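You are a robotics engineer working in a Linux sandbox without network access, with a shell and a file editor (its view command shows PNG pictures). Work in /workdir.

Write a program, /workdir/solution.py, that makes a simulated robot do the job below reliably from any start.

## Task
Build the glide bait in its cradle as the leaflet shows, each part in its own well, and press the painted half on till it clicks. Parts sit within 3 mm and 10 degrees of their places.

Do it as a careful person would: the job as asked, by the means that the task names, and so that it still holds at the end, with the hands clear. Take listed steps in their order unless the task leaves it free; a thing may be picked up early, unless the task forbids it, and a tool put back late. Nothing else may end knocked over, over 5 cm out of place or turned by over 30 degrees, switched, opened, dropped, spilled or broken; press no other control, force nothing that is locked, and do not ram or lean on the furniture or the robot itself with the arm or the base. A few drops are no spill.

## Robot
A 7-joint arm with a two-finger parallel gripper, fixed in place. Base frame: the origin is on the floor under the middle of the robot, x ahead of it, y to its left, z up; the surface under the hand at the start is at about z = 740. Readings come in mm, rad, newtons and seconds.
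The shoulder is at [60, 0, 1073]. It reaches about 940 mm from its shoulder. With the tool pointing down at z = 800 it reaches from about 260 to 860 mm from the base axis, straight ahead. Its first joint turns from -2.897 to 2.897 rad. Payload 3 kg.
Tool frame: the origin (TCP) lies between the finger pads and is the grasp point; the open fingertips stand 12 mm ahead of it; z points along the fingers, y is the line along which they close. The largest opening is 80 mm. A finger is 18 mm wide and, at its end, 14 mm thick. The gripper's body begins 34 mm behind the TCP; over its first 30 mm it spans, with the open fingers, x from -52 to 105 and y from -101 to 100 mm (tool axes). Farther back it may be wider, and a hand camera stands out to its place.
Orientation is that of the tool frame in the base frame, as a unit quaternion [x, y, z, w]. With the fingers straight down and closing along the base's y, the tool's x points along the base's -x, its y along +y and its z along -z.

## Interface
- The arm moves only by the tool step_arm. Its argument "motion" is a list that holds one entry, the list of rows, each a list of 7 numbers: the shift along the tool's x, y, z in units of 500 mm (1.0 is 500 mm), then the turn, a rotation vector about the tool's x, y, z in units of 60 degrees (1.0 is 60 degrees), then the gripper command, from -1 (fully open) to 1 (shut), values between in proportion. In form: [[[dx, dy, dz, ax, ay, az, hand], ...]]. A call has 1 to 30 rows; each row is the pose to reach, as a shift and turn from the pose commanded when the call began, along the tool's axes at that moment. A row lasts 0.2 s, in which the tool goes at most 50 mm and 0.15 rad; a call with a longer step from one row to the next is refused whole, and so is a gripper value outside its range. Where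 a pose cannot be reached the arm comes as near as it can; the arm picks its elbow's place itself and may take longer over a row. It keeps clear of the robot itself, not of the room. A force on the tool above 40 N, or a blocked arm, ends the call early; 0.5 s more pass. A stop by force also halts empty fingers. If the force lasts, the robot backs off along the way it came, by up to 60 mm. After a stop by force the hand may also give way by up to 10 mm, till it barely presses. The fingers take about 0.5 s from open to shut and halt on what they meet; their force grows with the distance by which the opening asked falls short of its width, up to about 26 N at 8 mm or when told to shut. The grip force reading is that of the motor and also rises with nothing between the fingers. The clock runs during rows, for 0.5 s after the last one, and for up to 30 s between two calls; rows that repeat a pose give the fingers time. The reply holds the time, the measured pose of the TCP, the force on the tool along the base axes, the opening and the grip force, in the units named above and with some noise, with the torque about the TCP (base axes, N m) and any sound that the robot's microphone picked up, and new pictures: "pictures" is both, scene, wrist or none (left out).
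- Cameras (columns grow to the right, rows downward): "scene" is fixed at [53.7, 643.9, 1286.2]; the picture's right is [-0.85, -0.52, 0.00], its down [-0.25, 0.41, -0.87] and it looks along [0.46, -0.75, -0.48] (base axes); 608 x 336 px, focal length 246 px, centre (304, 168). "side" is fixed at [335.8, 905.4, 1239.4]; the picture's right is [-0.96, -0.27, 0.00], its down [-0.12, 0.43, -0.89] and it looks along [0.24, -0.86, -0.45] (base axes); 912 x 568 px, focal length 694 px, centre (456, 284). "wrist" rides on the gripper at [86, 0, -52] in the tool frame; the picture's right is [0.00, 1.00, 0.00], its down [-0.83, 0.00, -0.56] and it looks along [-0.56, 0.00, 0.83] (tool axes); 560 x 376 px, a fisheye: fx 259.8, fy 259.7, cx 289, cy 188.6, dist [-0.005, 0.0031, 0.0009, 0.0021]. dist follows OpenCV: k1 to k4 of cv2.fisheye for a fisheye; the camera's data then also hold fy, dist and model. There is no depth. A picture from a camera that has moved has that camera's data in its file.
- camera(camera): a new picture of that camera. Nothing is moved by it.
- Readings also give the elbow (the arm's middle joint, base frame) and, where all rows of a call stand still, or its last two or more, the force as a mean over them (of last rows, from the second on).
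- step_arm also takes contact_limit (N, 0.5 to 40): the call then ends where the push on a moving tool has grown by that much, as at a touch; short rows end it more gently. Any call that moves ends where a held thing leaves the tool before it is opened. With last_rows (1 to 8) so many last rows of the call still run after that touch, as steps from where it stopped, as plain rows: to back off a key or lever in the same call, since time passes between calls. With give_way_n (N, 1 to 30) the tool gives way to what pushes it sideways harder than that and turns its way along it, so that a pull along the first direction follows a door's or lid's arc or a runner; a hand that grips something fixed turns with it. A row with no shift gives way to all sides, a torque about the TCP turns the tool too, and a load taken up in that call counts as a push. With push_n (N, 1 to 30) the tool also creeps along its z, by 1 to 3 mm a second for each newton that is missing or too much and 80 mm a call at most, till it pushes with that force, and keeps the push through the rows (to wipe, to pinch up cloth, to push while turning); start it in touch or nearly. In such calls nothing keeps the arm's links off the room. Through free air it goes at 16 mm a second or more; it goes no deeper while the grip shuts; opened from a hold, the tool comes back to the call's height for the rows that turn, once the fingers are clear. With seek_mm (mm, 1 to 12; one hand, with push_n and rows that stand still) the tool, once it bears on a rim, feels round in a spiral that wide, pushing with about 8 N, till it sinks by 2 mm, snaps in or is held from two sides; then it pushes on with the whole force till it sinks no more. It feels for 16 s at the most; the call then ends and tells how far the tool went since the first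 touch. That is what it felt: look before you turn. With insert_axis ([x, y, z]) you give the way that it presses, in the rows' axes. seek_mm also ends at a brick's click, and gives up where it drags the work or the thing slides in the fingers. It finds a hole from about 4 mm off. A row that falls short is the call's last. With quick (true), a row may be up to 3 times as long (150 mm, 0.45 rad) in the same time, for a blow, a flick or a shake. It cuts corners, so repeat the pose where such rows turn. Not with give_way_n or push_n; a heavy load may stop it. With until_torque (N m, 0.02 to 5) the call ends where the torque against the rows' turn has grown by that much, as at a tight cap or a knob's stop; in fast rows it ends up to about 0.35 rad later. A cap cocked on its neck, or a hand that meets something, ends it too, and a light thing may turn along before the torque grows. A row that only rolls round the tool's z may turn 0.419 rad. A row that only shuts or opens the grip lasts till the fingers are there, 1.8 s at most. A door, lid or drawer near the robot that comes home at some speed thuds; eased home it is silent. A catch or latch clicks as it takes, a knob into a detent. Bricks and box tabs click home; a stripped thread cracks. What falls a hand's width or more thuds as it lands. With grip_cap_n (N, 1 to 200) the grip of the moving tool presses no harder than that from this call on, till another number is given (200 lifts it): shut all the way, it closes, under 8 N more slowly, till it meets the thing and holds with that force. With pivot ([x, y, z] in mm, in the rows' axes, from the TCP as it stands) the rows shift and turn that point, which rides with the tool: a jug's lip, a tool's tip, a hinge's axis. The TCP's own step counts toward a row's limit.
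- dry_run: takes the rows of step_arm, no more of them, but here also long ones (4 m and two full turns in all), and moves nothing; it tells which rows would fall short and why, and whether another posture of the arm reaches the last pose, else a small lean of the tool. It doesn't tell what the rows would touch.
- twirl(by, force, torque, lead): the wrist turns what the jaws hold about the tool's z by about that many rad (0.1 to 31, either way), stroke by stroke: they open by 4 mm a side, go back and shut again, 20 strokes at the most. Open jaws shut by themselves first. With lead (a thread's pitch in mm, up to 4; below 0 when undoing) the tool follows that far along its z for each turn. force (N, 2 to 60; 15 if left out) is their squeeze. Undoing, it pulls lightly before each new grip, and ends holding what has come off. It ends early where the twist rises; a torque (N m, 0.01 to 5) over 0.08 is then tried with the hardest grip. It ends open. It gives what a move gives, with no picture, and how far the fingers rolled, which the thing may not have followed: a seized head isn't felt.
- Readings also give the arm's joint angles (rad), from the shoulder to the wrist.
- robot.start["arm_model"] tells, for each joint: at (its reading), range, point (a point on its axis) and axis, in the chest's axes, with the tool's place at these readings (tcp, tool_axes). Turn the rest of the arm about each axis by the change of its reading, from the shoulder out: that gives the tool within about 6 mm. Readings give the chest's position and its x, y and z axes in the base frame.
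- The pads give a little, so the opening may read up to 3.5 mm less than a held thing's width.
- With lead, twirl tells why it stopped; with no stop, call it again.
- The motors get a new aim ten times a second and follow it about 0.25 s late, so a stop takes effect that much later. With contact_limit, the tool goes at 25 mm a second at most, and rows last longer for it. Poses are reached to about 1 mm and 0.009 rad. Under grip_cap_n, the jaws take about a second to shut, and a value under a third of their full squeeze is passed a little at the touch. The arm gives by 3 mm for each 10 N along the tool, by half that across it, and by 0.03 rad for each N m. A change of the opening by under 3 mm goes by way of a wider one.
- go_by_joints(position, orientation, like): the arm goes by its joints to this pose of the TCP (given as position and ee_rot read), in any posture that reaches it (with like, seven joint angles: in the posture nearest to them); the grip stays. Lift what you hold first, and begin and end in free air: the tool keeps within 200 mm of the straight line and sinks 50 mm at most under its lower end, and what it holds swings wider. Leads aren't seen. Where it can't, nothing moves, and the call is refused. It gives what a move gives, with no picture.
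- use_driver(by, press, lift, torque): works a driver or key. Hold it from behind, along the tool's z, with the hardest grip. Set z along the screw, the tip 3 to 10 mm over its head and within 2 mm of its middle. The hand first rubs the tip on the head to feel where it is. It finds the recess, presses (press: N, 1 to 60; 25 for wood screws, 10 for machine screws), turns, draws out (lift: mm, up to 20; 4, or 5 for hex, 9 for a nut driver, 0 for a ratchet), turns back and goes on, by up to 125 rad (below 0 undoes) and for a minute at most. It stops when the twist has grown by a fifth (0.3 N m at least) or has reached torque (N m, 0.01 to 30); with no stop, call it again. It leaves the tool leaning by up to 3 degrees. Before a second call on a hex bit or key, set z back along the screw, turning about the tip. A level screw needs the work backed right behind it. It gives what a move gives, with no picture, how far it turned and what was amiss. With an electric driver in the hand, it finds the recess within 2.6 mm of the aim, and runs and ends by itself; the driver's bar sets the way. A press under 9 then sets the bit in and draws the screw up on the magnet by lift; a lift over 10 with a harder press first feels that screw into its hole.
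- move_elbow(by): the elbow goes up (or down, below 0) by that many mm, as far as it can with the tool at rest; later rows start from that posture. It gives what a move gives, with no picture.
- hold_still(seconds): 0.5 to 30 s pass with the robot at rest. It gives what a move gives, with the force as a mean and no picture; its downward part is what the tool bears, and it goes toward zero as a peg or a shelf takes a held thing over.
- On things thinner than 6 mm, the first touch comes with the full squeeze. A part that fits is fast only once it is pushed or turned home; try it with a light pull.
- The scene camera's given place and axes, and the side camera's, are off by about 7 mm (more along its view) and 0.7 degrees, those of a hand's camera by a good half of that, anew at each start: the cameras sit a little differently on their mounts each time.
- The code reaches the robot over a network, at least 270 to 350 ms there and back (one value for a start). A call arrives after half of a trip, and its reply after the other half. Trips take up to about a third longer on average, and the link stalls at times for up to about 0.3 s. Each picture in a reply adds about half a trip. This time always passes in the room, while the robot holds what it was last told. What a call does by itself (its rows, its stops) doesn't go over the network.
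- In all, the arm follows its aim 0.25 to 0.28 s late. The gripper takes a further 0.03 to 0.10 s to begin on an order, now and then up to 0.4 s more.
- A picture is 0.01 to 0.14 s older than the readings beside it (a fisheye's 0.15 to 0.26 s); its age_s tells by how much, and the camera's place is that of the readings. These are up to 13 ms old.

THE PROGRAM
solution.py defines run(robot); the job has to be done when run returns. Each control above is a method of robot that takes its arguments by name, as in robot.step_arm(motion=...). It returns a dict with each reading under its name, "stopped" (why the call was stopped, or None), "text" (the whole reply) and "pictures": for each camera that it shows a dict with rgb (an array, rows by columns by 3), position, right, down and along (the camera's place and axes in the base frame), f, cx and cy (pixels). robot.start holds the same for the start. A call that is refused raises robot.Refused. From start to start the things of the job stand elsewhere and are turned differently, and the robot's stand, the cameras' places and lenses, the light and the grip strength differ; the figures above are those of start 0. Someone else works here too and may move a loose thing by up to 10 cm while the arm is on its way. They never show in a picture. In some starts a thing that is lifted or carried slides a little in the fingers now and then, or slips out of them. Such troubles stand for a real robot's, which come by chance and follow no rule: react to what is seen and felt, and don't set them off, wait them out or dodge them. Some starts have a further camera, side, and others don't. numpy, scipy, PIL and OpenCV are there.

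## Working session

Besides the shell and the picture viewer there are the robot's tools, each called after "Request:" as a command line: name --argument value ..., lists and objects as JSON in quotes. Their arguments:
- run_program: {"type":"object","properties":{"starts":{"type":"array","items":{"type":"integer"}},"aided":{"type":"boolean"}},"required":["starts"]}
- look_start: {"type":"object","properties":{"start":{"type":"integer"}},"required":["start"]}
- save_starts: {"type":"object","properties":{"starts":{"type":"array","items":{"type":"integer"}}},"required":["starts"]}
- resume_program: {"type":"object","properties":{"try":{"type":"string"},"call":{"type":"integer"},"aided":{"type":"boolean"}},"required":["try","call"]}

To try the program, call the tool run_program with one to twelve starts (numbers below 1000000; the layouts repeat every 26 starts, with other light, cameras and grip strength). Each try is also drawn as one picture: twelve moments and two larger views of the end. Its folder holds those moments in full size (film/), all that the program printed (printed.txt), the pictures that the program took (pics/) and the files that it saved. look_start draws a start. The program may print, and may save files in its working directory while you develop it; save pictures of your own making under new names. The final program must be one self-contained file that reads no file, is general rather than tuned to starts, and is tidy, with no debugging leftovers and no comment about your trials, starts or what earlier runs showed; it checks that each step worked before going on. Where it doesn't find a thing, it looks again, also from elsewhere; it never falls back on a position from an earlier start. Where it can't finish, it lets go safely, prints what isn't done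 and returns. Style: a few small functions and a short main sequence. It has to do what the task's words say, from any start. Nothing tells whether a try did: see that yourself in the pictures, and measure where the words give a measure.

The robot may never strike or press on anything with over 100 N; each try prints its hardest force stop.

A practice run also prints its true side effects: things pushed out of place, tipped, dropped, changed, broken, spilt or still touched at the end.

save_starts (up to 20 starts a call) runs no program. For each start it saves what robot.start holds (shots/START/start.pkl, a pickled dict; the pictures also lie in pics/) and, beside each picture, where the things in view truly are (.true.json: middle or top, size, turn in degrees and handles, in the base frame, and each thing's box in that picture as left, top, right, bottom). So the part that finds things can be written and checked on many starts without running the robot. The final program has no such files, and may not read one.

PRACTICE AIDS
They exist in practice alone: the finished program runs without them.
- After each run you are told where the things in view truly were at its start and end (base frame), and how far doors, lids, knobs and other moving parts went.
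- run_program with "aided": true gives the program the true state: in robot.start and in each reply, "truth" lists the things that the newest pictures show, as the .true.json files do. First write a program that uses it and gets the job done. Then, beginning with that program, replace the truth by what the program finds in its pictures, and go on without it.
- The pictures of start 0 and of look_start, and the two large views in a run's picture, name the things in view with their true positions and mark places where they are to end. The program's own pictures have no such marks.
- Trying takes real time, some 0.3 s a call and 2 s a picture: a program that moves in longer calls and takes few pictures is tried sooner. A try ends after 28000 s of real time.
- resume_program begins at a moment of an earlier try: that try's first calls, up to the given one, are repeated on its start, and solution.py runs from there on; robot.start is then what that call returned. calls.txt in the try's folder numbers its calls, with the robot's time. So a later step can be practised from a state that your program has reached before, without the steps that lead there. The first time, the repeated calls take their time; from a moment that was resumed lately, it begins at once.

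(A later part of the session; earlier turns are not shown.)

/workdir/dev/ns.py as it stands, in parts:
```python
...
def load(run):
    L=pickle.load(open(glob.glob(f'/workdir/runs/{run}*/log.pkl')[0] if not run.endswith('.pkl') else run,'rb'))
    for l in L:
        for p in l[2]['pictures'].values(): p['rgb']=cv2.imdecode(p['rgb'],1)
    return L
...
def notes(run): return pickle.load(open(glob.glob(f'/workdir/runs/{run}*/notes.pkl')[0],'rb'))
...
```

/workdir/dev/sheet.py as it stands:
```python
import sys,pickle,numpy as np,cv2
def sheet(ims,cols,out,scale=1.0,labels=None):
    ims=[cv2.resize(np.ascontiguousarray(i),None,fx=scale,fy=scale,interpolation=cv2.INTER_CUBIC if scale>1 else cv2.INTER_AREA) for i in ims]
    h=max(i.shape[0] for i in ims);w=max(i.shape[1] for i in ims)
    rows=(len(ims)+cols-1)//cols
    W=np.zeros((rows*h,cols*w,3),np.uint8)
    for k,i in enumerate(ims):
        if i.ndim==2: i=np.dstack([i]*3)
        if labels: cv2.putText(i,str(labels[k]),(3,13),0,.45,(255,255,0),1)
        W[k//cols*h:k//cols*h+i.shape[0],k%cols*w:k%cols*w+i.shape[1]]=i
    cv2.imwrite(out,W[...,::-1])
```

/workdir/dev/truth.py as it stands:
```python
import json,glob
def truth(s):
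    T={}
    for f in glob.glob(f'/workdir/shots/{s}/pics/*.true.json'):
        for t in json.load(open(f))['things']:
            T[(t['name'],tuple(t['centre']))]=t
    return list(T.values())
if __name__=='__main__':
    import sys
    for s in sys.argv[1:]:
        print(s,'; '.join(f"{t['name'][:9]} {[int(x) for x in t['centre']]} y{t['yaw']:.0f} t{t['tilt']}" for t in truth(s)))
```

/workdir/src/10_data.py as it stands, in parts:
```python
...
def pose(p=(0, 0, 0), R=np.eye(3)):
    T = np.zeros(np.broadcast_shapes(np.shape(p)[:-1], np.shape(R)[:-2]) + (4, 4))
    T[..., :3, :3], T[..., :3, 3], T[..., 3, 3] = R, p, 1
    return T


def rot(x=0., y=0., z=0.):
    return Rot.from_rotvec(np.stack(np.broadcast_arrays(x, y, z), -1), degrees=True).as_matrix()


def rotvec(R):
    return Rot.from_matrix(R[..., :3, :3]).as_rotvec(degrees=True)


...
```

```bash
cd /workdir && awk 'NR>17' runs/013_start3/notes.txt | cut -c1-210 | head -90
```

```text
65 t180 approach False [-0.41 -0.07  0.  ] (-0.60 0.60 0.20)
66 t181 closed 10.40 12 (-0.10 0.00 1.70)
68 t187 carried 10.60
68 t187 face [-0.04 -0.31 -0.  ] 0.04 (0.97 1496.98)
71 t192 lowered [0.25 0.46 0.99] (-1.00 -0.10 0.40) True
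73 t194 seat [ 0.03 -0.04  0.18] [-0.24 -0.27  0.01] (0.73 178.89)
75 t200 see (weight hanger tie) weight [250.3  76.9 -21. ] up [0. 0. 1.] 0.78 511.24 [ 0.1 -0.1]
75 t200 plan (weight -40 -15) insert 0.42 12 20.00 lean 0.00 0.00 grip [ 0.   0.  14.4]
77 t209 hover [ 0.04 -0.16  0.05] (0.35 172.57)
81 t216 see (weight) weight [250.5  76.8 -20.7] up [ 0. -0.  1.] 0.83 525.88 [ 0. -0.]
81 t216 plan (weight -40 -15) insert 0.41 12 20.00 lean 0.00 0.00 grip [ 0.   0.  14.4]
83 t221 hover [ 0.04  0.01 -0.13] (0.84 172.97)
89 t229 approach False [ 0.05 -0.8   0.39] (-0.10 -0.60 0.20)
90 t230 closed 10.30 12 (0.40 0.30 0.40)
92 t235 carried 10.30
92 t235 face [ 0.49 -0.17  0.02] -0.10 (0.98 1363.78)
95 t240 lowered [ 0.21 -0.85  0.7 ] (-0.90 0.60 4.70) False
97 t243 seat [ 0.13  0.42 -0.44] [-1.3  0.6 -0.1] (0.62 178.47)
99 t250 see (weight hanger tie) weight [287.5  47.9 -21. ] up [ 0. -0.  1.] 0.79 512.88 [ 0.1 -0.2]
99 t250 plan (weight -20 -15) insert 0.43 12 20.00 lean 0.00 0.00 grip [ 0.   0.  14.4]
101 t261 hover [-0.   -0.    0.01] (0.05 173.84)
105 t269 see (weight) weight [286.1  45.9 -29.6] up [ 0.92 -0.03 -0.38] 0.16 399.99 [ 0.2 -0.3]
106 t275 see (weight) weight [280.6  43.5 -24.8] up [ 0.7  -0.69  0.18] 0.15 609.55 [ 0.2 -0.4]
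107 t290 see (weight) weight [280.7  43.9 -23.5] up [-0.65  0.67  0.35] 0.15 886.82 [ 0.2 -0.4]
109 t314 see (weight hanger tie dowel) weight [407.2   1.3 -30. ] up [ 0.   -0.01  1.  ] 0.78 522.21 [ 0.1 -0.1]
109 t314 plan (weight -20 -15) insert 0.43 12 20.00 lean 0.00 0.00 grip [ 0.   0.  14.4]
111 t326 hover [-0.    0.04  0.01] (0.91 174.08)
117 t333 approach False [ 0.37 -0.74  0.33] (0.20 -0.30 0.30)
118 t335 closed 10.70 12 (-0.50 -0.60 0.20)
120 t341 carried 10.60
120 t341 face [ 0.83 -0.44 -0.01] -0.09 (0.98 1307.59)
126 t349 lowered [-0.67 -0.61 -0.03] (-0.50 0.30 0.00) True
128 t352 seat [-0.06 -0.16  0.61] [ 0.44 -0.66  0.04] (0.64 176.64)
130 t359 see (weight hanger tie dowel) hanger [465.5  21.7 -29.7] up [0.01 0.01 1.  ] 0.70 857.75 [ 0.1 -0.1]
132 t371 see (weight hanger tie dowel) dowel [181.6  -2.2 -21.3] up [-0.  0.  1.] 0.89 357.55 [-0.3  0.5]
134 t380 see (weight hanger tie) hanger [338.   10.1 -20.9] up [-0.    0.38  0.92] 0.71 764.96 [ 0.1 -0.1]
136 t393 see (weight hanger tie) tie [371.  218.4 -25.1] up [0.35 0.94 0.  ] 0.43 756.52 [ 0.1 -0.2]
137 t403 see (weight hanger tie) tie [372.7 216.7 -26.7] up [ 0.28 -0.07  0.96] 0.44 1312.92 [ 0.  -0.1]
138 t435 see (weight hanger tie) tie [372.1 216.7 -28.6] up [ 0.2  -0.02  0.98] 0.44 1793.48 [ 0.1 -0.1]
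141 t475 see (weight hanger tie) tie [-442.   161.7  -29. ] up [-0.06  0.21  0.97] 0.31 837.44 [0.2 0. ]
142 t480 see (weight hanger tie) tie [-449.4  147.9  -22.4] up [ 0.39 -0.92  0.03] 0.29 1252.70 [ 0.2 -0.1]
143 t513 see (weight hanger tie) tie [-451.3  146.9  -26. ] up [ 0.26 -0.93 -0.24] 0.27 1703.37 [ 0.5 -0. ]
146 t552 see (weight hanger tie) tie [374.7 -20.1 -37.9] up [ 0.12 -0.18  0.98] 0.43 907.83 [ 0.  -0.1]
147 t562 see (weight hanger tie) hanger [370.4 -46.2 -36. ] up [ 0.96 -0.19  0.19] 0.40 1024.38 [ 0.2 -0.5]
148 t594 see (weight hanger tie) weight [361.  -43.7 -32.1] up [ 0.44 -0.86  0.27] 0.40 876.00 [ 0.2 -0.3]
151 t637 see (weight hanger tie) tie [-596.7  142.   -35.4] up [ 0.24  0.97 -0.04] 0.27 444.36 [ 0.1 -0.2]
152 t647 see (weight hanger tie) tie [-594.6  132.3  -38.5] up [0.05 0.4  0.92] 0.30 645.04 [ 0. -0.]
153 t679 see (weight hanger tie) tie [-594.6  130.9  -38.3] up [ 0.11 -0.42  0.9 ] 0.31 826.45 [ 0. -0.]
155 t714 see (weight hanger tie) weight [-477.7  202.8  -31.1] up [-0.05  0.46  0.89] 0.38 384.29 [ 0.7 -0. ]
156 t720 see (weight hanger tie) tie [-470.9  204.2  -27.1] up [-0.13 -0.44  0.89] 0.36 1294.31 [0.5 0. ]
157 t753 see (weight hanger tie) tie [-497.1  208.3  -28.8] up [ 0.21 -0.96  0.19] 0.40 1537.46 [ 0.7 -0. ]
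160 t794 see (weight hanger tie dowel) dowel [485.5 209.5 -33.6] up [ 1.    0.   -0.03] 0.33 292.16 [ 0.6 -0.1]
161 t804 see (weight hanger tie dowel) dowel [485.4 209.6 -34.5] up [-0.69 -0.72 -0.01] 0.37 404.24 [ 0.1 -0.1]
162 t836 see (weight hanger tie dowel) dowel [490.7 215.1 -34.8] up [-0.39 -0.91 -0.12] 0.31 540.20 [ 0.5 -0.1]
164 t873 see (weight hanger tie) weight [200.8  62.6 -22.4] up [ 0.95  0.01 -0.3 ] 0.30 425.23 [ 0.2 -0.3]
165 t884 see (weight hanger tie) weight [200.7  62.4 -22. ] up [ 0.54 -0.78  0.3 ] 0.31 641.26 [ 0.2 -0.3]
166 t916 see (weight hanger tie) hanger [203.   57.7 -28.3] up [ 0.99 -0.08  0.08] 0.33 1294.32 [ 0.2 -0.4]
168 t951 see (weight hanger tie) hanger [281.5  29.9 -30.8] up [-0.17 -0.98 -0.1 ] 0.45 747.88 [ 0.2 -0.4]
169 t961 see (weight hanger tie) weight [278.6  27.9 -23. ] up [ 0.36  0.92 -0.16] 0.42 663.23 [ 0.2 -0.3]
170 t993 see (weight hanger tie) weight [278.3  28.1 -23.4] up [-0.73  0.66  0.18] 0.39 841.25 [ 0.2 -0.3]
172 t1031 see (weight hanger tie) tie [-444.5  158.   -27.8] up [ 0.21 -0.1   0.97] 0.34 895.99 [ 0.3 -0. ]
173 t1036 see (weight hanger tie) tie [-442.1  165.9  -29.4] up [-0.07 -0.2   0.98] 0.31 1208.13 [ 0. -0.]
174 t1068 see (weight hanger tie) tie [-444.3  157.8  -30.2] up [ 0.23 -0.    0.97] 0.28 1773.28 [ 0.4 -0. ]
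176 t1104 see (weight hanger tie rattle) rattle [-135.4  191.   -26.1] up [ 0.99 -0.01 -0.16] 0.48 446.41 [ 0.3 -1.8]
177 t1113 see (weight hanger tie rattle) rattle [-127.1  190.7  -23.4] up [-0.64  0.03  0.77] 0.48 707.57 [ 0.3 -0.7]
178 t1145 see (weight hanger tie rattle) hanger [-119.4  192.7  -11. ] up [0.31 0.94 0.15] 0.48 1357.71 [ 0.1 -0.5]
180 t1182 see (weight hanger tie rattle) tie [ 50.7 206.9 -36.2] up [ 0.04  0.99 -0.12] 0.56 723.75 [ 0.  -0.4]
182 t1193 see (weight hanger tie) weight [248.2  62.7 -27. ] up [ 0.99  0.02 -0.11] 0.40 427.71 [ 0.2 -0.4]
183 t1201 see (weight hanger tie) weight [251.1  60.4 -22.7] up [ 0.58  0.8  -0.15] 0.34 606.16 [ 0.2 -0.4]
184 t1234 see (weight hanger tie) hanger [248.3  62.2 -25.5] up [-0.09 -0.99 -0.05] 0.33 1523.89 [ 0.2 -0.3]
186 t1270 see (weight hanger tie rattle) hanger [-217.8   68.5  -28.5] up [ 0.99 -0.15 -0.04] 0.46 683.86 [ 0.2 -0.3]
187 t1278 see (weight hanger tie rattle) hanger [-217.8   68.2  -28.2] up [ 0.99 -0.13 -0.09] 0.39 1056.15 [ 0.2 -0.3]
188 t1312 see (weight hanger tie rattle) hanger [-217.2   67.3  -28.2] up [1.   0.08 0.  ] 0.39 1379.62 [ 0.2 -0.3]
191 t1351 see (weight hanger tie dowel) weight [482.6 132.5 -34.6] up [ 0.99 -0.04 -0.1 ] 0.28 420.87 [ 0.9 -0.2]
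192 t1360 see (weight hanger tie dowel) hanger [479.2 137.3 -19.7] up [0.11 0.98 0.15] 0.31 1005.72 [ 0.8 -0.2]
193 t1395 see (weight hanger tie dowel) dowel [488.5 134.2 -38. ] up [ 0.95 -0.01 -0.31] 0.23 629.27 [ 0.5 -0.1]
195 t1432 see (weight hanger tie) hanger [-194.3    4.4  -21.3] up [ 0.07 -0.17  0.98] 0.46 867.19 [ 1.2 -0.4]
196 t1444 see (weight hanger tie) hanger [-193.2    3.5  -20.8] up [-0.02 -0.33  0.95] 0.53 1232.60 [ 1.  -0.4]
197 t1477 see (weight hanger tie) hanger [-193.3    3.5  -20.8] up [-0.02 -0.3   0.95] 0.52 1679.94 [ 1.2 -0.4]
199 t1512 see (weight hanger tie) weight [-292.1   74.6  -22. ] up [0.98 0.03 0.18] 0.48 395.26 [ 0.2 -0.3]
200 t1523 see (weight hanger tie) hanger [-291.7   74.9  -25.3] up [ 0.02 -0.99  0.12] 0.41 1132.88 [ 0.2 -0.3]
201 t1556 see (weight hanger tie) hanger [-291.7   75.3  -25.9] up [-0.03 -1.   -0.07] 0.40 1496.42 [ 0.2 -0.3]
203 t1590 see (weight hanger tie rattle) hanger [-322.3  173.5  -28.4] up [ 0.94 -0.26  0.22] 0.43 616.44 [ 0.3 -0.5]
204 t1602 see (weight hanger tie rattle) hanger [-308.4  170.6  -27.7] up [0.99 0.1  0.08] 0.41 955.16 [ 0.2 -0.3]
205 t1635 see (weight hanger tie rattle) hanger [-308.9  170.   -27.5] up [ 0.99 -0.02  0.16] 0.40 1257.21 [ 0.2 -0.3]
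207 t1671 see (weight hanger tie) tie [-281.   -53.9  -29.9] up [0.07 1.   0.01] 0.63 867.50 [ 0.7 -0.9]
209 t1688 see (weight hanger tie) tie [ 48.9 171.  -27.9] up [0.   0.99 0.11] 0.48 880.88 [ 0.2 -0.7]
211 t1700 see (weight hanger tie) tie [ 48.8 171.2 -27. ] up [-0.02  0.98  0.19] 0.48 1246.32 [ 0.2 -0.8]
212 t1734 see (weight hanger tie) tie [ 48.6 171.2 -26.7] up [-0.    0.98  0.2 ] 0.49 1696.84 [ 0.2 -0.5]
214 t1770 see (weight hanger tie) hanger [-223.4  169.3  -28.2] up [ 1.   -0.03 -0.03] 0.40 670.23 [ 0.2 -0.3]
```

```bash
cd /workdir && cat > dev/brief.py <<'E'
import sys,re,glob
for run in sys.argv[1:]:
    f=glob.glob(f'/workdir/runs/{run}*/notes.txt')[0];print('==',f)
    out=''
    for l in open(f):
        l=re.sub(r'\s+',' ',l.strip()).replace('[ ','[').replace(' ]',']');w=l.split(' ',3);k=w[2]
        if k in('spot','face','carried','mount'): continue
        if k in ('hover','approach','closed','lowered','seat'):
            nums=re.findall(r'-?\d+\.?\d*',w[3])
            if k=='hover': out+=f' hov {nums[3]}'
            if k=='approach': out+=' app'+('!' if 'True' in l else '')+' '+','.join(nums[:3])
            if k=='closed': out+=f' w{nums[0]}'
            if k=='lowered': out+=f' low {nums[2]}'
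            if k=='seat': out+=f' seat {nums[2]} {nums[6]}'
        else: out+='\n'+l[:170]
    print(out)
E
python3 dev/brief.py 013_start15 013_start7 | cut -c1-230
```

```text
== /workdir/runs/013_start15/notes.txt

11 t41 located lower half [662. 199.7 773.1] [-0.3 0.2 -90.] (0.98 0.24)
15 t56 located cradle [559.3 199.4 777.7] [-1. 0.8 -90.] (0.97 0.52)
17 t62 half hover (0.94 1262.35) app 1.,-1.1,1.5 w56.60
26 t75 in hand [0.41 -0.16 0.1] [0.15 0.3 0.02] (0.97 1826.22) 56.60 low 1.5
37 t96 located lower half [559.7 200.3 779.2] [0. -0. -89.9] (0.99 0.26)
37 t96 lower half off [-0.9 0.4 1.4] [0.06 0. 0.1]
57 t145 stock ((red -180 215 1.00) (tai -373 28 1.00) (yel -210 27 1.00) (gre -222 -36 1.00) (wei 291 -42 0.44) (wei 211 19 0.49) (rat 313 48 0.66) (wei -600 49 0.18) (ra
59 t160 see (weight hanger tie) weight [277.5 81.4 -20.2] up [-0. 0. 1.] 0.82 547.09 [0. -0.]
59 t160 plan (weight -80 -13) insert 0.40 12 20.00 lean 0.00 0.00 grip [0. 0. 14.4] hov 0.84 app 0.2,0.1,1. w10.60 low 1.1 seat 0.78 0.76
76 t195 see (weight hanger tie) weight [331.8 166.4 -20.1] up [-0.01 -0. 1.] 0.78 555.52 [0.1 -0.1]
76 t195 plan (weight -40 -15) insert 0.40 12 20.00 lean 0.00 0.00 grip [0. 0. 14.4] hov 0.83 app -1.5,-0.5,0.1 w10.70 low 1.2 seat 0.68 0.68
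94 t233 see (weight hanger tie) weight [343.5 224.9 -20.4] up [0.01 0. 1.] 0.42 574.11 [0. -0.1]
95 t243 see (weight hanger tie) weight [343.5 225.3 -21.2] up [0.01 -0. 1.] 0.56 827.01 [0.1 -0.]
95 t243 plan (weight -20 -15) insert 1.77 12 20.00 lean 15.00 15.00 grip [-3.7 0. 13.9] hov 0.62 app -0.44,-0.33,-0.5 w10.80 low 5.2
114 t308 felt [-1.3 -1.9 -1.4] stopped in row 3: it sank and bears again, or is held from two sides; the commanded pose is now the measured one seat 5.9 0.64
118 t316 see (weight hanger tie dowel) dowel [178.2 101.5 -20.4] up [0. -0. 1.] 0.90 391.41 [-0.3 0.4]
120 t327 see (weight hanger tie dowel) dowel [210.2 17.7 -20.5] up [0.02 -0.01 1.] 0.88 396.51 [-0.2 0.5]
122 t340 see (weight hanger tie) hanger [288.6 -43.3 -20.8] up [-0. 0.4 0.92] 0.82 780.10 [0.1 -0.1]
124 t354 see (weight hanger tie dowel) weight [431.6 62. -29.2] up [0.01 0. 1.] 0.80 561.54 [0.1 -0.]
124 t354 plan (weight 20 -14) insert 0.41 12 20.00 lean 0.00 0.00 grip [0. 0. 14.4] hov 0.91 app -0.25,0.16,0.02 w10.60 low 8.5
141 t389 felt [0.8 -1.2 1.2] stopped in row 3: it sank and bears again, or is held from two sides; the commanded pose is now the measured one seat 0.04 0.68
145 t398 see (rattle) rattle [385.3 67. -30.5] up [-0.01 0.02 1.] 0.89 561.42 [0.4 -1.3]
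145 t398 plan (rattle -60 5) insert 0.46 12 20.00 lean 0.00 0.00 grip [0. 0. 14.4] hov 0.87 app 0.34,-0.69,0.43 w10.70 low 7.5
163 t442 felt [-2.3 -2. -3.2] stopped in row 3: it sank and bears again, or is held from two sides; the commanded pose is now the measured one seat 1.1 0.39
167 t450 see (rattle) rattle [311.4 46.4 -20.8] up [0.01 0. 1.] 0.86 561.05 [0.4 -1.2]
167 t450 plan (rattle 0 5) insert 0.41 12 20.00 lean 0.00 0.00 grip [0. 0. 14.4] hov 0.90 app -0.67,0.87,0.09 w10.60 low 7.8
182 t477 felt [-0.13 0.18 0.06] stopped in row 3: it sank and bears again, or is held from two sides; the commanded pose is now the measured one seat 0.22 0.73
186 t486 see (rattle) rattle [349. 53.1 -21.2] up [-0. -0.01 1.] 0.82 552.29 [0.4 -1.2]
186 t486 plan (rattle 40 -2) insert 0.41 12 20.00 lean 0.00 0.00 grip [0. 0. 14.4] hov 0.94 app 0.2,-0.1,1.5 w10.40 low 6.2
201 t518 felt [-2.4 -2.1 -1.] stopped in row 3: it sank and bears again, or is held from two sides; the commanded pose is now the measured one seat -0.42 0.46
205 t526 see (dowel) dowel [178.6 101.7 -20.5] up [-0. 0. 1.] 0.89 404.16 [-0.2 0.5]
205 t526 plan (dowel -98 -1) insert 0.41 8 16.00 lean 0.00 0.00 grip [0. 0. 14.4] hov 0.84 app -0.03,0.67,0.1 w6.30 low 8.7
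217 t551 felt [-2.2 -1.4 0.5] stopped in row 3: it sank and bears again, or is held from two sides; the commanded pose is now the measured one seat -0.63 0.63
221 t560 see (dowel) dowel [210. 17.5 -20.5] up [-0.01 0. 1.] 0.89 407.57 [-0.2 0.5]
221 t560 plan (dowel 80 -4) insert 0.40 8 16.00 lean 0.00 0.00 grip [0. 0. 14.4] hov 0.84 app -0.7,-1.4,-0.3 w6.80 low 9.2
239 t591 felt [-1.8 -1.3 1.1] stopped in row 3: it sank and bears again, or is held from two sides; the commanded pose is now the measured one seat -0.85 0.27
243 t599 see (hanger) hanger [288.6 -43.2 -20.6] up [-0.01 0.4 0.91] 0.80 776.05 [0.1 -0.1]
243 t599 plan (hanger -60 -20) insert 2.88 6 14.00 lean 22.97 0.00 grip [0. 0. 14.4] hov 0.78 app -0.5,-0.55,-0.28 w4.80 low 8.5
262 t642 felt [-1.9 -1.9 0.5] stopped in row 3: it sank and bears again, or is held from two sides; the commanded pose is now the measured one seat -0.31 0.67
266 t652 see (weight hanger tie) hanger [513. 64.9 -30.1] up [-0. -0. 1.] 0.66 842.72 [0.2 -0.1]
266 t652 plan (hanger 0 -20) park 0.86 12 20.00 lean 6.00 6.00 grip [-0. -1.4 13.3] hov 0.70 app -0.17,0.22,-0.39 w11.40 low 3.3
284 t693 see (hanger) hanger [184.6 -160.3 -30.1] up [-0. 0.39 0.92] 0.75 842.44 [0.1 -0.1]
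284 t693 plan (hanger 0 -20) insert 1.83 6 14.00 lean 22.97 0.00 grip [0. 0. 14.4] hov 0.70 app 0.17,-0.38,-0.26 w5.30 low 7.7
299 t722 felt [-0.31 -0.51 0.11] stopped in row 3: it sank and bears again, or is held from two sides; the commanded pose is now the measured one seat 0.11 0.76
303 t732 see (weight hanger tie) tie [183.7 211.9 -20.4] up [0.01 -0.01 1.] 0.76 1016.68 [0.1 -0.2]
303 t732 plan (tie -118 -4) park 0.30 12 20.00 lean 0.00 0.00 grip [0. 0. 14.4] hov 0.66 app -0.52,-0.58,-0.74 w11.00 low 3.9
320 t770 see (tie) tie [90.3 -156.3 -29.] up [0.26 0. 0.96] 0.72 876.84 [0.1 -0.1]
320 t770 plan (tie -118 -4) insert 0.81 6 14.00 lean 15.00 0.00 grip [0. 0. 14.4] hov 0.69 app 0.44,-0.08,-0.61 w5.40 low 8.5
337 t804 felt [-0.3 -1.5 0.5] stopped in row 3: it sank and bears again, or is held from two sides; the commanded pose is now the measured one seat -0.87 0.58
341 t812 see (green fin) green fin [-236.2 -26.9 -20.9] up [-0.03 -0.26 0.97] 0.87 989.92 [-0.2 -0.8]
341 t812 plan (green fin -40 17) insert 1.67 12 20.00 lean 10.40 6.00 grip [0. 4.5 14.9] hov 0.78 app 0.07,-0.07,0.72 w11.00 low 8.2
355 t843 felt [0.3 -1.9 0.3] stopped in row 3: it sank and bears again, or is held from two sides; the commanded pose is now the measured one seat 1.9 0.76
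359 t851 see (yellow fin) yellow fin [-222.1 16. -20.3] up [-0.02 -0.31 0.95] 0.86 965.65 [0.3 -1.6]
359 t851 plan (yellow fin 20 14) insert 1.65 6 14.00 lean 17.82 0.00 grip [0. 0. 15.4] hov 0.83 app 0.94,0.36,-0.02 w5.20 low 8.6
371 t880 felt [-0.56 -0.76 0.57] stopped in row 3: it sank and bears again, or is held from two sides; the commanded pose is now the measured one seat 0.15 0.74
375 t890 see (red fin) red fin [-184.4 222.6 -21.1] up [-0.04 0.33 0.94] 0.81 879.61 [1.2 -0.4]
375 t890 plan (red fin 60 -14) insert 1.66 12 20.00 lean 13.22 6.00 grip [-0. -4.5 14.9] hov 0.90 app 1.6,0.6,0. w11.20 low 0.35 seat -0.25 0.86
397 t934 see (tail fin) tail fin [-343.6 0.2 -20.] up [-0.24 0.01 0.97] 0.91 1140.10 [0.9 -1.]
397 t934 plan (tail fin 108.40 -5) insert 1.37 6 14.00 lean 8.07 6.00 grip [-1.5 0. 14.3] hov 0.94 app 0.67,0.09,-0.03 w5.30 low 0.93 seat 5.1 0.86
418 t988 located painted half [765.1 242.8 769.2] [-0.5 1.8 -94.2] (0.46 0.43)
422 t1005 located painted half [768.9 200.2 737.9] [-8.2 11.4 -89.5] (0.51 0.44)
426 t1021 located painted half [767.9 197.5 744.] [-8.9 11.4 -88.4] (0.46 0.45)
== /workdir/runs/013_start7/notes.txt

11 t42 located lower half [662. 99.8 773.1] [-0.1 0.1 -90.] (0.97 0.23)
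15 t59 located cradle [559.1 99.3 778.2] [-1.1 1.3 -89.9] (0.94 0.55)
17 t64 half hover (0.93 1257.12) app -0.55,-0.18,-0.98 w56.60
26 t78 in hand [-0.01 -0.03 -0.27] [-0.29 0.46 0.16] (0.95 1871.19) 56.50 low 0.89
37 t99 located lower half [559.6 99. 779.5] [0. -0. -90.1] (0.97 0.29)
37 t99 lower half off [0.3 0.5 1.3] [0.05 0.01 -0.13]
57 t148 stock ((red -249 -13 1.00) (tai -392 191 1.00) (yel -197 228 1.00) (gre -294 65 1.00) (wei 177 -35 0.46) (wei 237 -27 0.41) (wei 346 -24 0.63) (rat 297 -23 0.65) 
59 t163 see (weight hanger tie rattle) hanger [-309.1 46.1 -21.5] up [0. 0.01 1.] 0.57 956.95 [-0.1 -0.9]
62 t177 see (weight hanger tie) weight [308.5 139.6 -21.3] up [-0.01 0. 1.] 0.81 586.95 [0. -0.]
62 t177 plan (weight -80 -13) insert 0.41 12 20.00 lean 0.00 0.00 grip [0. 0. 14.4] hov 0.86 app 0.12,-0.68,-0.17 w10.60 low 7.4
76 t211 felt [-3.1 -0.8 0.3] stopped in row 3: it sank and bears again, or is held from two sides; the commanded pose is now the measured one seat -1.1 0.50
80 t220 see (weight hanger tie) weight [343.6 -25.1 -21.6] up [0. 0. 1.] 0.77 582.66 [0.1 -0.1]
80 t220 plan (weight -40 -15) insert 0.41 12 20.00 lean 0.00 0.00 grip [0. 0. 14.4] hov 0.80 app -0.7,-0.7,-1.1 w10.30 low -0.1 seat -0.63 0.65
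98 t259 see (weight hanger tie) weight [230.6 156.8 -21.6] up [-0.01 -0.01 1.] 0.67 585.55 [0.1 -0.1]
98 t259 plan (weight -20 -15) insert 0.42 12 20.00 lean 0.00 0.00 grip [0. 0. 14.4] hov 0.88 app 0.73,-0.24,0.2 w10.90 low 7.2
116 t296 felt [-2.1 0.9 -0.8] stopped in row 3: it sank and bears again, or is held from two sides; the commanded pose is now the measured one seat -1.5 0.28
120 t305 see (weight hanger tie dowel) dowel [269.1 156.6 -21.4] up [0. -0.01 1.] 0.85 416.38 [-0.2 0.4]
122 t316 see (weight hanger tie dowel) dowel [177.8 -36.5 -21.5] up [-0. -0. 1.] 0.87 413.82 [-0.3 0.5]
124 t332 see (weight hanger tie dowel) weight [435.4 65.2 -30.3] up [0. -0.01 1.] 0.72 590.19 [0. -0.1]
124 t332 plan (weight 20 -14) insert 0.41 12 20.00 lean 0.00 0.00 grip [0. 0. 14.4] hov 0.81 app -0.47,0.15,0.66 w10.20 low 8.3
141 t370 felt [0.9 2.1 0.5] stopped in row 3: it sank and bears again, or is held from two sides; the commanded pose is now the measured one seat 0.19 0.74
145 t378 see (rattle) rattle [491. 79.6 -30.4] up [-0.02 -0.01 1.] 0.85 589.68 [0.4 -1.2]
145 t378 plan (rattle -60 5) insert 0.48 12 20.00 lean 0.00 0.00 grip [0. 0. 14.4] hov 0.88 app -1.,0.,0.1 w10.40 low 7.1
161 t416 felt [-2.5 -0.2 0.] stopped in row 3: it sank and bears again, or is held from two sides; the commanded pose is now the measured one seat 0.17 0.39
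165 t429 see (rattle) rattle [426.8 177.8 -30.1] up [-0.01 -0. 1.] 0.88 579.82 [0.4 -1.2]
165 t429 plan (rattle 0 5) insert 0.44 12 20.00 lean 0.00 0.00 grip [0. 0. 14.4] hov 0.91 app 0.88,-0.38,-0.21 w10.40 low 8.5
182 t462 felt [-1.9 1.2 0.5] stopped in row 3: it sank and bears again, or is held from two sides; the commanded pose is now the measured one seat 0.37 0.44
186 t471 see (rattle) rattle [295.8 -24.1 -22.] up [0.01 0.01 1.] 0.81 586.16 [0.4 -1.3]
186 t471 plan (rattle 40 -2) insert 0.42 12 20.00 lean 0.00 0.00 grip [0. 0. 14.4] hov 0.89 app 0.5,0.19,0.29 w10.60 low 7.3
198 t496 felt [-1.9 1.8 -0.3] stopped in row 3: it sank and bears again, or is held from two sides; the commanded pose is now the measured one seat 1.3 0.62
202 t503 see (dowel) dowel [269.5 156.6 -21.3] up [0. 0.01 1.] 0.80 434.49 [-0.2 0.5]
202 t503 plan (dowel -98 -1) insert 0.41 8 16.00 lean 0.00 0.00 grip [0. 0. 14.4] hov 0.80 app -1.1,-0.5,0. w6.10 low 8.3
214 t532 felt [-1.5 1.4 0.2] stopped in row 3: it sank and bears again, or is held from two sides; the commanded pose is now the measured one seat 0.4 0.46
218 t542 see (dowel) dowel [177.7 -36.5 -21.5] up [-0.01 0.01 1.] 0.87 432.14 [-0.3 0.5]
218 t542 plan (dowel 80 -4) insert 0.41 8 16.00 lean 0.00 0.00 grip [0. 0. 14.4] hov 0.81 app 0.18,0.13,-0.23 w6.60 low 8.1
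230 t566 felt [-1.8 1.2 -0.] stopped in row 3: it sank and bears again, or is held from two sides; the commanded pose is now the measured one seat 0.38 0.26
234 t576 see (hanger) hanger [-308.9 46.1 -21.4] up [0.03 0. 1.] 0.56 916.49 [-0.1 -1.]
234 t576 plan (hanger -60 -20) park 0.24 12 20.00 lean 0.00 0.00 grip [0. 0. 13.4] hov 0.54 app -0.18,0.04,0.12 w11.20 low 2.4
246 t604 see (hanger) hanger [-88.4 -159.8 -30.2] up [0.02 0.22 0.98] 0.56 911.05 [-0.3 -0.7]
246 t604 plan (hanger -60 -20) insert 0.88 6 16.00 lean 8.26 0.00 grip [0. 0. 14.4] hov 0.60 app -0.63,-0.3,-0.42 w5.00 low 8.1
264 t636 felt [-1.4 2.3 0.1] stopped in row 3: it sank and bears again, or is held from two sides; the commanded pose is now the measured one seat 1.9 0.53
268 t645 see (weight hanger tie) hanger [235.5 -27.8 -21.4] up [-0. 0.38 0.92] 0.67 838.93 [0.2 -0.3]
268 t645 plan (hanger 0 -20) insert 1.30 6 14.00 lean 22.97 0.00 grip [0. 0. 14.4] hov 0.60 app -0.46,-0.44,-0.4 w5.60 low 7.7
279 t676 felt [-1.7 2.2 -0.2] stopped in row 3: it sank and bears again, or is held from two sides; the commanded pose is now the measured one seat 1.1 0.74
283 t684 see (weight hanger tie) tie [320.3 87.8 -21.6] up [0.01 0.01 1.] 0.65 1030.12 [0.3 -0.5]
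283 t684 plan (tie -118 -4) insert 0.46 6 14.00 lean 0.00 0.00 grip [0. 0. 14.4] hov 0.63 app 1.1,-0.3,0.7 w4.70 low 7.8
299 t717 felt [0.5 1.3 -0.3] stopped in row 3: it sank and bears again, or is held from two sides; the commanded pose is now the measured one seat 0.15 0.59
321 t767 stock ((red -248 -13 1.00) (tai -391 191 1.00) (yel -197 228 1.00) (wei -435 167 0.33) (wei 372 224 0.18) (wei -242 237 0.21) (wei -214 269 0.18))
341 t823 stock ((red -249 -12 1.00) (tai -392 192 1.00) (yel -196 228 1.00) (wei -433 161 0.28) (wei -215 274 0.23) (wei 222 286 0.23) (wei 219 321 0.18))
```

```bash
cd /workdir && for r in 013_start7 013_start15 013_start9; do echo $r; grep -E " (face|lowered|felt|plan) " runs/$r/notes.txt | sed -E 's/stopped in.*//; s/ +/ /g' | awk '{k=$3; if(k=="plan"){printf "\n%s %s %s",$4,$5,$6} else {$1="";$2="";printf "%s", $0}}' | cut -c1-200; echo; done
```

```text
013_start7
  lowered [ 0.49 -0.22 0.89] (-1.60 -0.40 2.80) False
(weight -80 -13)  face [-0.1 -0.12 -0.06] 0.14 (0.96 1605.01)  lowered [ 0.6 -0.5 7.4] (-0.80 -1.30 0.30) True  felt [-3.1 -0.8 0.3]
(weight -40 -15)  face [ 0.2 -1.5 -0.1] 0.60 (0.98 1384.10)  lowered [-0.55 -0.15 -0.1 ] (0.00 0.30 -0.20) True
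(weight -20 -15)  face [ 0.2 -1.5 -0.1] 0.50 (0.97 1327.80)  lowered [ 1.2 -0.1 7.2] (-0.50 0.50 2.20) True  felt [-2.1 0.9 -0.8]
(weight 20 -14)  face [ 0. -1.9 -0. ] 0.11 (0.94 1123.10)  lowered [ 0.1 -0.6 8.3] (-0.20 0.50 1.10) True  felt [0.9 2.1 0.5]
(rattle -60 5)  face [-0.64 -0.77 -0.05] 0.41 (0.91 1411.63)  lowered [0.1 0.3 7.1] (0.30 1.50 -0.50) True  felt [-2.5 -0.2 0. ]
(rattle 0 5)  face [-1.3 -2. -0. ] 0.34 (0.89 1323.46)  lowered [0.6 0.2 8.5] (0.30 -1.30 1.00) True  felt [-1.9 1.2 0.5]
(rattle 40 -2)  face [-1. -1.3 0. ] 0.14 (0.97 903.37)  lowered [1.3 1. 7.3] (-0.80 1.50 1.60) True  felt [-1.9 1.8 -0.3]
(dowel -98 -1)  face [-1.1 -2.3 -0.1] 0.09 (0.97 1072.64)  lowered [1.5 0.1 8.3] (-0.20 -0.20 2.20) True  felt [-1.5 1.4 0.2]
(dowel 80 -4)  face [-0.16 -0.97 0.02] -0.22 (0.91 552.55)  lowered [ 0.2 -0.1 8.1] (0.20 0.30 2.30) True  felt [-1.8 1.2 -0. ]
(hanger -60 -20)  lowered [ 0.7 -0.6 2.4] (-1.20 0.30 2.30) True
(hanger -60 -20)  face [-1.2 -1.9 -0.1] 0.12 (0.97 894.36)  lowered [0.8 0.4 8.1] (-0.80 -0.20 0.20) True  felt [-1.4 2.3 0.1]
(hanger 0 -20)  face [-0.79 -0.03 -0.01] 0.11 (0.98 785.84)  lowered [ 0.9 -0.5 7.7] (0.70 0.10 0.90) True  felt [-1.7 2.2 -0.2]
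(tie -118 -4)  face [-0.41 -0.08 -0.05] -0.03 (0.91 762.62)  lowered [ 0.5 -0.4 7.8] (0.40 -0.80 0.90) True  felt [ 0.5 1.3 -0.3]

013_start15
  lowered [0.1 0.6 1.5] (0.70 -0.20 1.20) True
(weight -80 -13)  face [-0.04 -0.24 0.03] -0.07 (0.98 1504.05)  lowered [-0.5 -0. 1.1] (0.20 -0.10 -0.10) True
(weight -40 -15)  face [ 0.26 -0.29 0.05] -0.07 (0.98 1404.18)  lowered [-0.2 0.3 1.2] (-0.10 -0.90 -0.20) True
(weight -20 -15)  face [ 0.17 -0.45 -0. ] 0.02 (0.89 1369.52)  lowered [-0.6 0.2 5.2] (0.20 -0.70 -0.10) True  felt [-1.3 -1.9 -1.4]
(weight 20 -14)  face [ 0.93 -0.83 0.03] 0.23 (0.94 1094.46)  lowered [ 0.1 -0.1 8.5] (-1.00 0.20 0.40) True  felt [ 0.8 -1.2 1.2]
(rattle -60 5)  face [ 0.91 -0.06 0.03] -0.26 (0.98 1120.98)  lowered [-0.1 0.6 7.5] (0.40 0.30 0.50) True  felt [-2.3 -2. -3.2]
(rattle 0 5)  face [ 1.3 -1.9 -0. ] -0.06 (0.86 1304.17)  lowered [ 0.6 -0.1 7.8] (-0.10 -0.40 1.60) True  felt [-0.13 0.18 0.06]
(rattle 40 -2)  face [-0.2 -1.5 0. ] -0.22 (0.99 886.66)  lowered [-0.2 -0.7 6.2] (0.60 -0.70 0.00) True  felt [-2.4 -2.1 -1. ]
(dowel -98 -1)  face [ 1.4 -1.8 0. ] -0.09 (0.97 890.26)  lowered [0.8 0.2 8.7] (-0.30 -0.70 0.70) True  felt [-2.2 -1.4 0.5]
(dowel 80 -4)  face [ 1.2 -1.2 0. ] -0.32 (0.95 533.32)  lowered [0.7 0.5 9.2] (-0.50 0.10 1.10) True  felt [-1.8 -1.3 1.1]
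(hanger -60 -20)  face [ 1.1 -1.7 0. ] 0.19 (0.99 874.15)  lowered [ 0.2 -0.2 8.5] (0.00 0.30 1.00) True  felt [-1.9 -1.9 0.5]
(hanger 0 -20)  lowered [ 0.2 -0.1 3.3] (0.50 0.10 0.70) True
(hanger 0 -20)  face [ 1.4 -0.4 0. ] -0.47 (0.98 774.66)  lowered [0.8 0.3 7.7] (0.20 -0.20 0.30) True  felt [-0.31 -0.51 0.11]
(tie -118 -4)  lowered [1.5 0.9 3.9] (0.40 -0.20 -0.30) True
(tie -118 -4)  face [0.9 0.14 0.04] -0.38 (0.97 739.34)  lowered [ 0.2 -0. 8.5] (0.20 -0.20 0.10) True  felt [-0.3 -1.5 0.5]
(green fin -40  face [ 0.67 -0.91 0.01] 0.44 (0.72 501.01)  lowered [1.3 0.9 8.2] (-0.60 -0.20 0.80) True  felt [ 0.3 -1.9 0.3]
(yellow fin 20  face [ 1.1 -1.3 0. ] -0.35 (0.97 803.29)  lowered [1.2 0.1 8.6] (-0.70 0.50 4.50) True  felt [-0.56 -0.76 0.57]
(red fin 60  face [ 0.2 -1.2 -0. ] 0.09 (0.82 574.57)  lowered [0.35 0.05 0.35] (-1.70 -0.60 -0.30) True
(tail fin 108.40  face [ 0.57 -0.22 0. ] -0.12 (0.61 274.60)  lowered [0.22 0.36 0.93] (-0.70 -1.70 2.70) False

013_start9
  lowered [ 0.2 -0.3 1.2] (-0.70 1.60 -0.40) False
(weight -80 -13)
(weight -80 -13)  face [-0.11 -0.14 0.01] 0.07 (0.97 1532.10)  lowered [0.25 0.24 0.45] (0.90 0.60 1.90) False
(weight -40 -15)  face [ 0.14 -0.16 0.02] 0.04 (0.96 1333.27)  lowered [ 0.6 -0. 1.3] (0.00 -0.70 4.10) False
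(weight -20 -15)  face [ 0.08 -0.4 -0. ] 0.25 (0.97 1284.99)  lowered [1.4 0.7 8.7] (-1.10 0.00 0.20) True  felt [-0.1 -1.6 1. ]
(weight 20 -14)  lowered [ 0.7 -0.3 3.3] (-1.30 0.10 2.00) True
(weight 20 -14)  face [ 0.1 -1.1 0. ] -0.04 (0.98 1044.67)  lowered [0.5 0.4 7.6] (0.30 -0.20 -0.50) True  felt [-0.7 -2. -0.4]
(rattle -60 5)  face [ 0.2 -1.3 0. ] 0.07 (0.97 1068.91)  lowered [ 1.3 -0.2 7.8] (0.00 0.60 0.20) True  felt [-0.8 -1.2 0. ]
(rattle 0 5)  face [ 0.28 -0.71 0.03] 0.09 (0.91 1278.22)  lowered [ 0.42 -0.38 0.41] (-2.30 0.50 1.70) False
(rattle 40 -2)  face [-0.54 -0.34 0.04] -0.09 (0.97 890.80)  lowered [-0.26 -0.74 0.13] (-0.90 0.40 2.60) False
(dowel -98 -1)  face [-0.29 -0.47 0.02] 0.05 (0.97 1032.91)  lowered [0.8 0.8 1.5] (-0.10 -0.90 3.50) False
(dowel 80 -4)  face [ 0.55 -0. 0.02] -0.33 (0.95 541.30)  lowered [0.9 0.6 2.2] (-0.10 0.00 0.10) True
(hanger -60 -20)  face [0.02 0.26 0.02] 0.10 (0.82 958.67)  lowered [0.4 1.5 9. ] (0.10 -0.70 1.50) True  felt [ 0.42 -0.74 0.81]
(hanger 0 -20)  face [-0.16 0.68 0.04] -0.11 (0.97 750.84)  lowered [-0.26 0.15 0.62] (0.30 1.10 4.30) False
(tie -118 -4)  face [-0.31 0.47 0.01] -0.19 (0.96 713.75)  lowered [0.42 0.91 0.45] (-1.10 -1.80 4.00) False
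(green fin -40  face [0.2 0.2 0.04] 0.00 (0.98 715.92)  lowered [1. 0.7 1. ] (-1.70 3.40 1.90) False
(yellow fin 20  face [-0.08 0.65 0.02] -0.08 (0.97 762.61)  lowered [-0.1 1.3 -0.4] (-1.30 -1.10 1.70) False
(red fin 60  face [-0.13 -0.42 0.02] -0.21 (0.77 1044.43)  lowered [-1.1 0.1 1.1] (3.40 1.30 -0.20) False
(tail fin 108.40  face [-0. -0.94 -0. ] -0.07 (0.91 439.85)  lowered [0.7 1.2 7.7] (0.20 -0.70 0.90) True  felt [-0.97 0.62 -0.25]
```

```bash
cd /workdir && cat > /tmp/a.py <<'E'
exec(open('/workdir/dev/ns.py').read())
L=load('013_start9');N,S=notes('013_start9')
tool=lambda r:pose(r['position'],Rot.from_quat(r['ee_rot']).as_matrix())
aim=tool(L[0][2]);rows=[]
for k,(n,kw,r,tag) in enumerate(L):
    if n=='step_arm':
        m=np.array(kw['motion'][0][-1]);prev=aim;aim=aim@pose(m[:3]*500,rot(*m[3:6]*60))
        e=tool(r)[:3,3]-aim[:3,3];re=rotvec(tool(r)@inv(aim))
        rows.append((k,aim[:3,3]-prev[:3,3],e,re,list(kw)[1:],bool(r['stopped']),r['ft_force']))
        if r['stopped'] or 'push_n' in kw: aim=tool(r)
ks=[k for k,l,t,kw in N if t=='lowered'][1:9]
for k in ks:
    for row in rows:
        if k-6<=row[0]<=k and row[0]>=[a for a,l,t,kw in N if t=='carried' and a<k][-1]: print(row[0],'move',np.round(row[1],1),'err',np.round(row[2],1),np.round(row[3],2),row[5],row[6])
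    print()
E
python3 /tmp/a.py
```

```text
82 move [-330.5  357.7   32.3] err [-0.3 -1.   2.1] [-0.04  0.32 -0.03] False [0.6, -0.1, 0.2]
83 move [  0.   0. -10.] err [0.2 0.  1.3] [ 0.05  0.25 -0.03] False [0.1, 0.0, -0.3]
84 move [-0.2 -0.  -1.3] err [ 0.1 -0.2  0.6] [ 0.05  0.25 -0.03] False [-0.1, -0.4, 0.0]
85 move [  0.    0.  -11.7] err [0.5 0.3 1.5] [ 0.3   0.2  -0.03] False [0.9, 0.6, 1.9]

100 move [-401.5  292.9   32.2] err [-1.5 -0.1 -1.8] [-0.16 -0.04 -0.24] False [-0.9, -0.6, 0.0]
101 move [  0.   0. -10.] err [-0.5 -0.2 -1.3] [ 0.   -0.   -0.24] False [-0.6, 0.6, -0.2]
102 move [0.5 0.2 1.3] err [-1.3 -0.6 -0.7] [-0.16 -0.04 -0.24] False [0.5, -0.6, 0.1]
103 move [ 0.7  0.3 -0.6] err [-1.5 -0.1 -0.4] [-0.16 -0.04 -0.24] False [-0.1, 0.5, -0.5]
104 move [ 0.2 -0.5 -0.3] err [-0.9 -0.1  0.3] [-0.16 -0.04 -0.24] False [0.4, -0.4, 0.2]
105 move [-0.7  0.  -0.7] err [-1.5  0.4  0.5] [-0.16 -0.04  0.27] False [0.8, -0.1, -1.0]
106 move [  0.    0.  -12.8] err [-0.3 -0.2  2.3] [ 0.04 -0.16  0.11] False [0.0, -0.7, 4.1]

120 move [-390.7  213.6   31.8] err [ 0.3 -1.3 -0. ] [-0.09  0.07  0.22] False [-0.4, -0.4, 0.1]
121 move [  0.   0. -10.] err [-0.4 -0.7  0.7] [-0.09  0.07  0.22] False [0.1, -0.3, 0.1]
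122 move [ 0.4  0.7 -0.7] err [-0.6 -0.6 -0.1] [-0.09  0.07  0.22] False [0.4, -0.2, 0.5]
123 move [  0.   -0.  -11.8] err [1.  0.1 9.1] [-0.09  0.07  0.22] True [-1.1, 0.0, 0.2]

271 move [ 34.4  36.3 -14.1] err [-0.4  1.9  0.7] [ 0.11  0.31 -0.16] False [-0.7, 0.5, -0.2]
272 move [  0.    0.  -16.2] err [ 0.7 -0.3  4.6] [ 0.11  0.31 -0.16] True [-1.3, 0.1, 2.0]

286 move [ 54.4 154.1  33.6] err [ 1.  -0.4 -0.8] [-0.26  0.02  0.27] False [-0.3, 0.5, 0.1]
287 move [ -0.   0. -10.] err [-0.2 -0.4 -0.4] [-0.26  0.02  0.27] False [0.1, 0.0, 0.1]
288 move [ -0.    0.  -12.1] err [0.5 0.4 7.7] [-0.26  0.02  0.27] True [0.3, -0.2, -0.5]

303 move [-385.    91.1   23.2] err [-0.3 -3.7  0.5] [-0.09  0.23 -0.17] False [0.9, 0.1, -0.2]
304 move [ -0.   0. -10.] err [-0.2 -0.8 -0.4] [ 0.01  0.19 -0.33] False [-0.6, 0.0, 0.6]
305 move [0.2 0.8 0.4] err [ 0.1 -1.3  0.3] [-0.09  0.23 -0.21] False [-0.5, -0.4, 0.9]
306 move [-0.3  0.5 -0.7] err [-0.1 -0.3  0.1] [-0.09  0.23 -0.21] False [-0.1, 0.4, 0.5]
307 move [ 0.2 -1.   0.3] err [-0.8  0.1  0.9] [-0.09  0.23 -0.21] False [-0.5, -0.3, 0.0]
308 move [ 0.7 -0.3 -0.8] err [-0.8 -0.1  0.6] [-0.09  0.23 -0.21] False [0.0, 0.0, -0.1]
309 move [ -0.    0.  -12.2] err [ 0.5 -0.1  8.9] [-0.09  0.23 -0.21] True [0.0, 0.6, 0.2]

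322 move [-261.1   13.1   22.8] err [ 3.4  0.3 -0.6] [0.08 0.08 0.18] False [0.4, 0.4, 0.3]
323 move [ -0.   0. -10.] err [ 1.7  0.9 -0.9] [0.08 0.08 0.18] False [0.4, 0.4, -0.7]
324 move [-1.7 -0.9  0.9] err [ 0.7  0.1 -0.1] [ 0.16 -0.    0.18] False [1.4, 0.7, -0.8]
325 move [ 1.   0.8 -0.8] err [ 0.6  0.3 -1.1] [0.08 0.08 0.18] False [-0.6, 0.4, -0.5]
326 move [  0.    0.  -11.5] err [ 1.2 -0.2 -0.2] [0.08 0.24 0.18] False [-2.3, 0.5, 1.7]

342 move [-245.3  -58.5   24.5] err [2.  2.7 0.1] [ 0.34  0.1  -0.05] False [-0.6, -1.4, 0.8]
343 move [ -0.   0. -10.] err [ 1.1  1.1 -0.7] [ 0.34  0.1  -0.05] False [-0.6, -0.9, 0.5]
344 move [-1.1 -1.1  0.7] err [ 1.8  1.  -1. ] [ 0.34  0.1  -0.05] False [-0.1, 0.6, -0.7]
345 move [-0.6  0.   0.4] err [ 0.8  0.6 -1.4] [ 0.34  0.1  -0.05] False [-0.8, 0.2, 0.3]
346 move [1.  0.4 0.4] err [ 1.4  0.6 -1.2] [ 0.34  0.1  -0.05] False [0.6, -0.4, 0.0]
347 move [-0.6 -0.1 -0.2] err [ 1.6 -0.2 -0.5] [ 0.34  0.1  -0.05] False [-0.5, -0.1, -1.0]
348 move [  0.    0.  -13.2] err [ 1.2 -0.1  0.2] [ 0.34  0.1  -0.05] False [-0.9, 0.4, 2.6]
```

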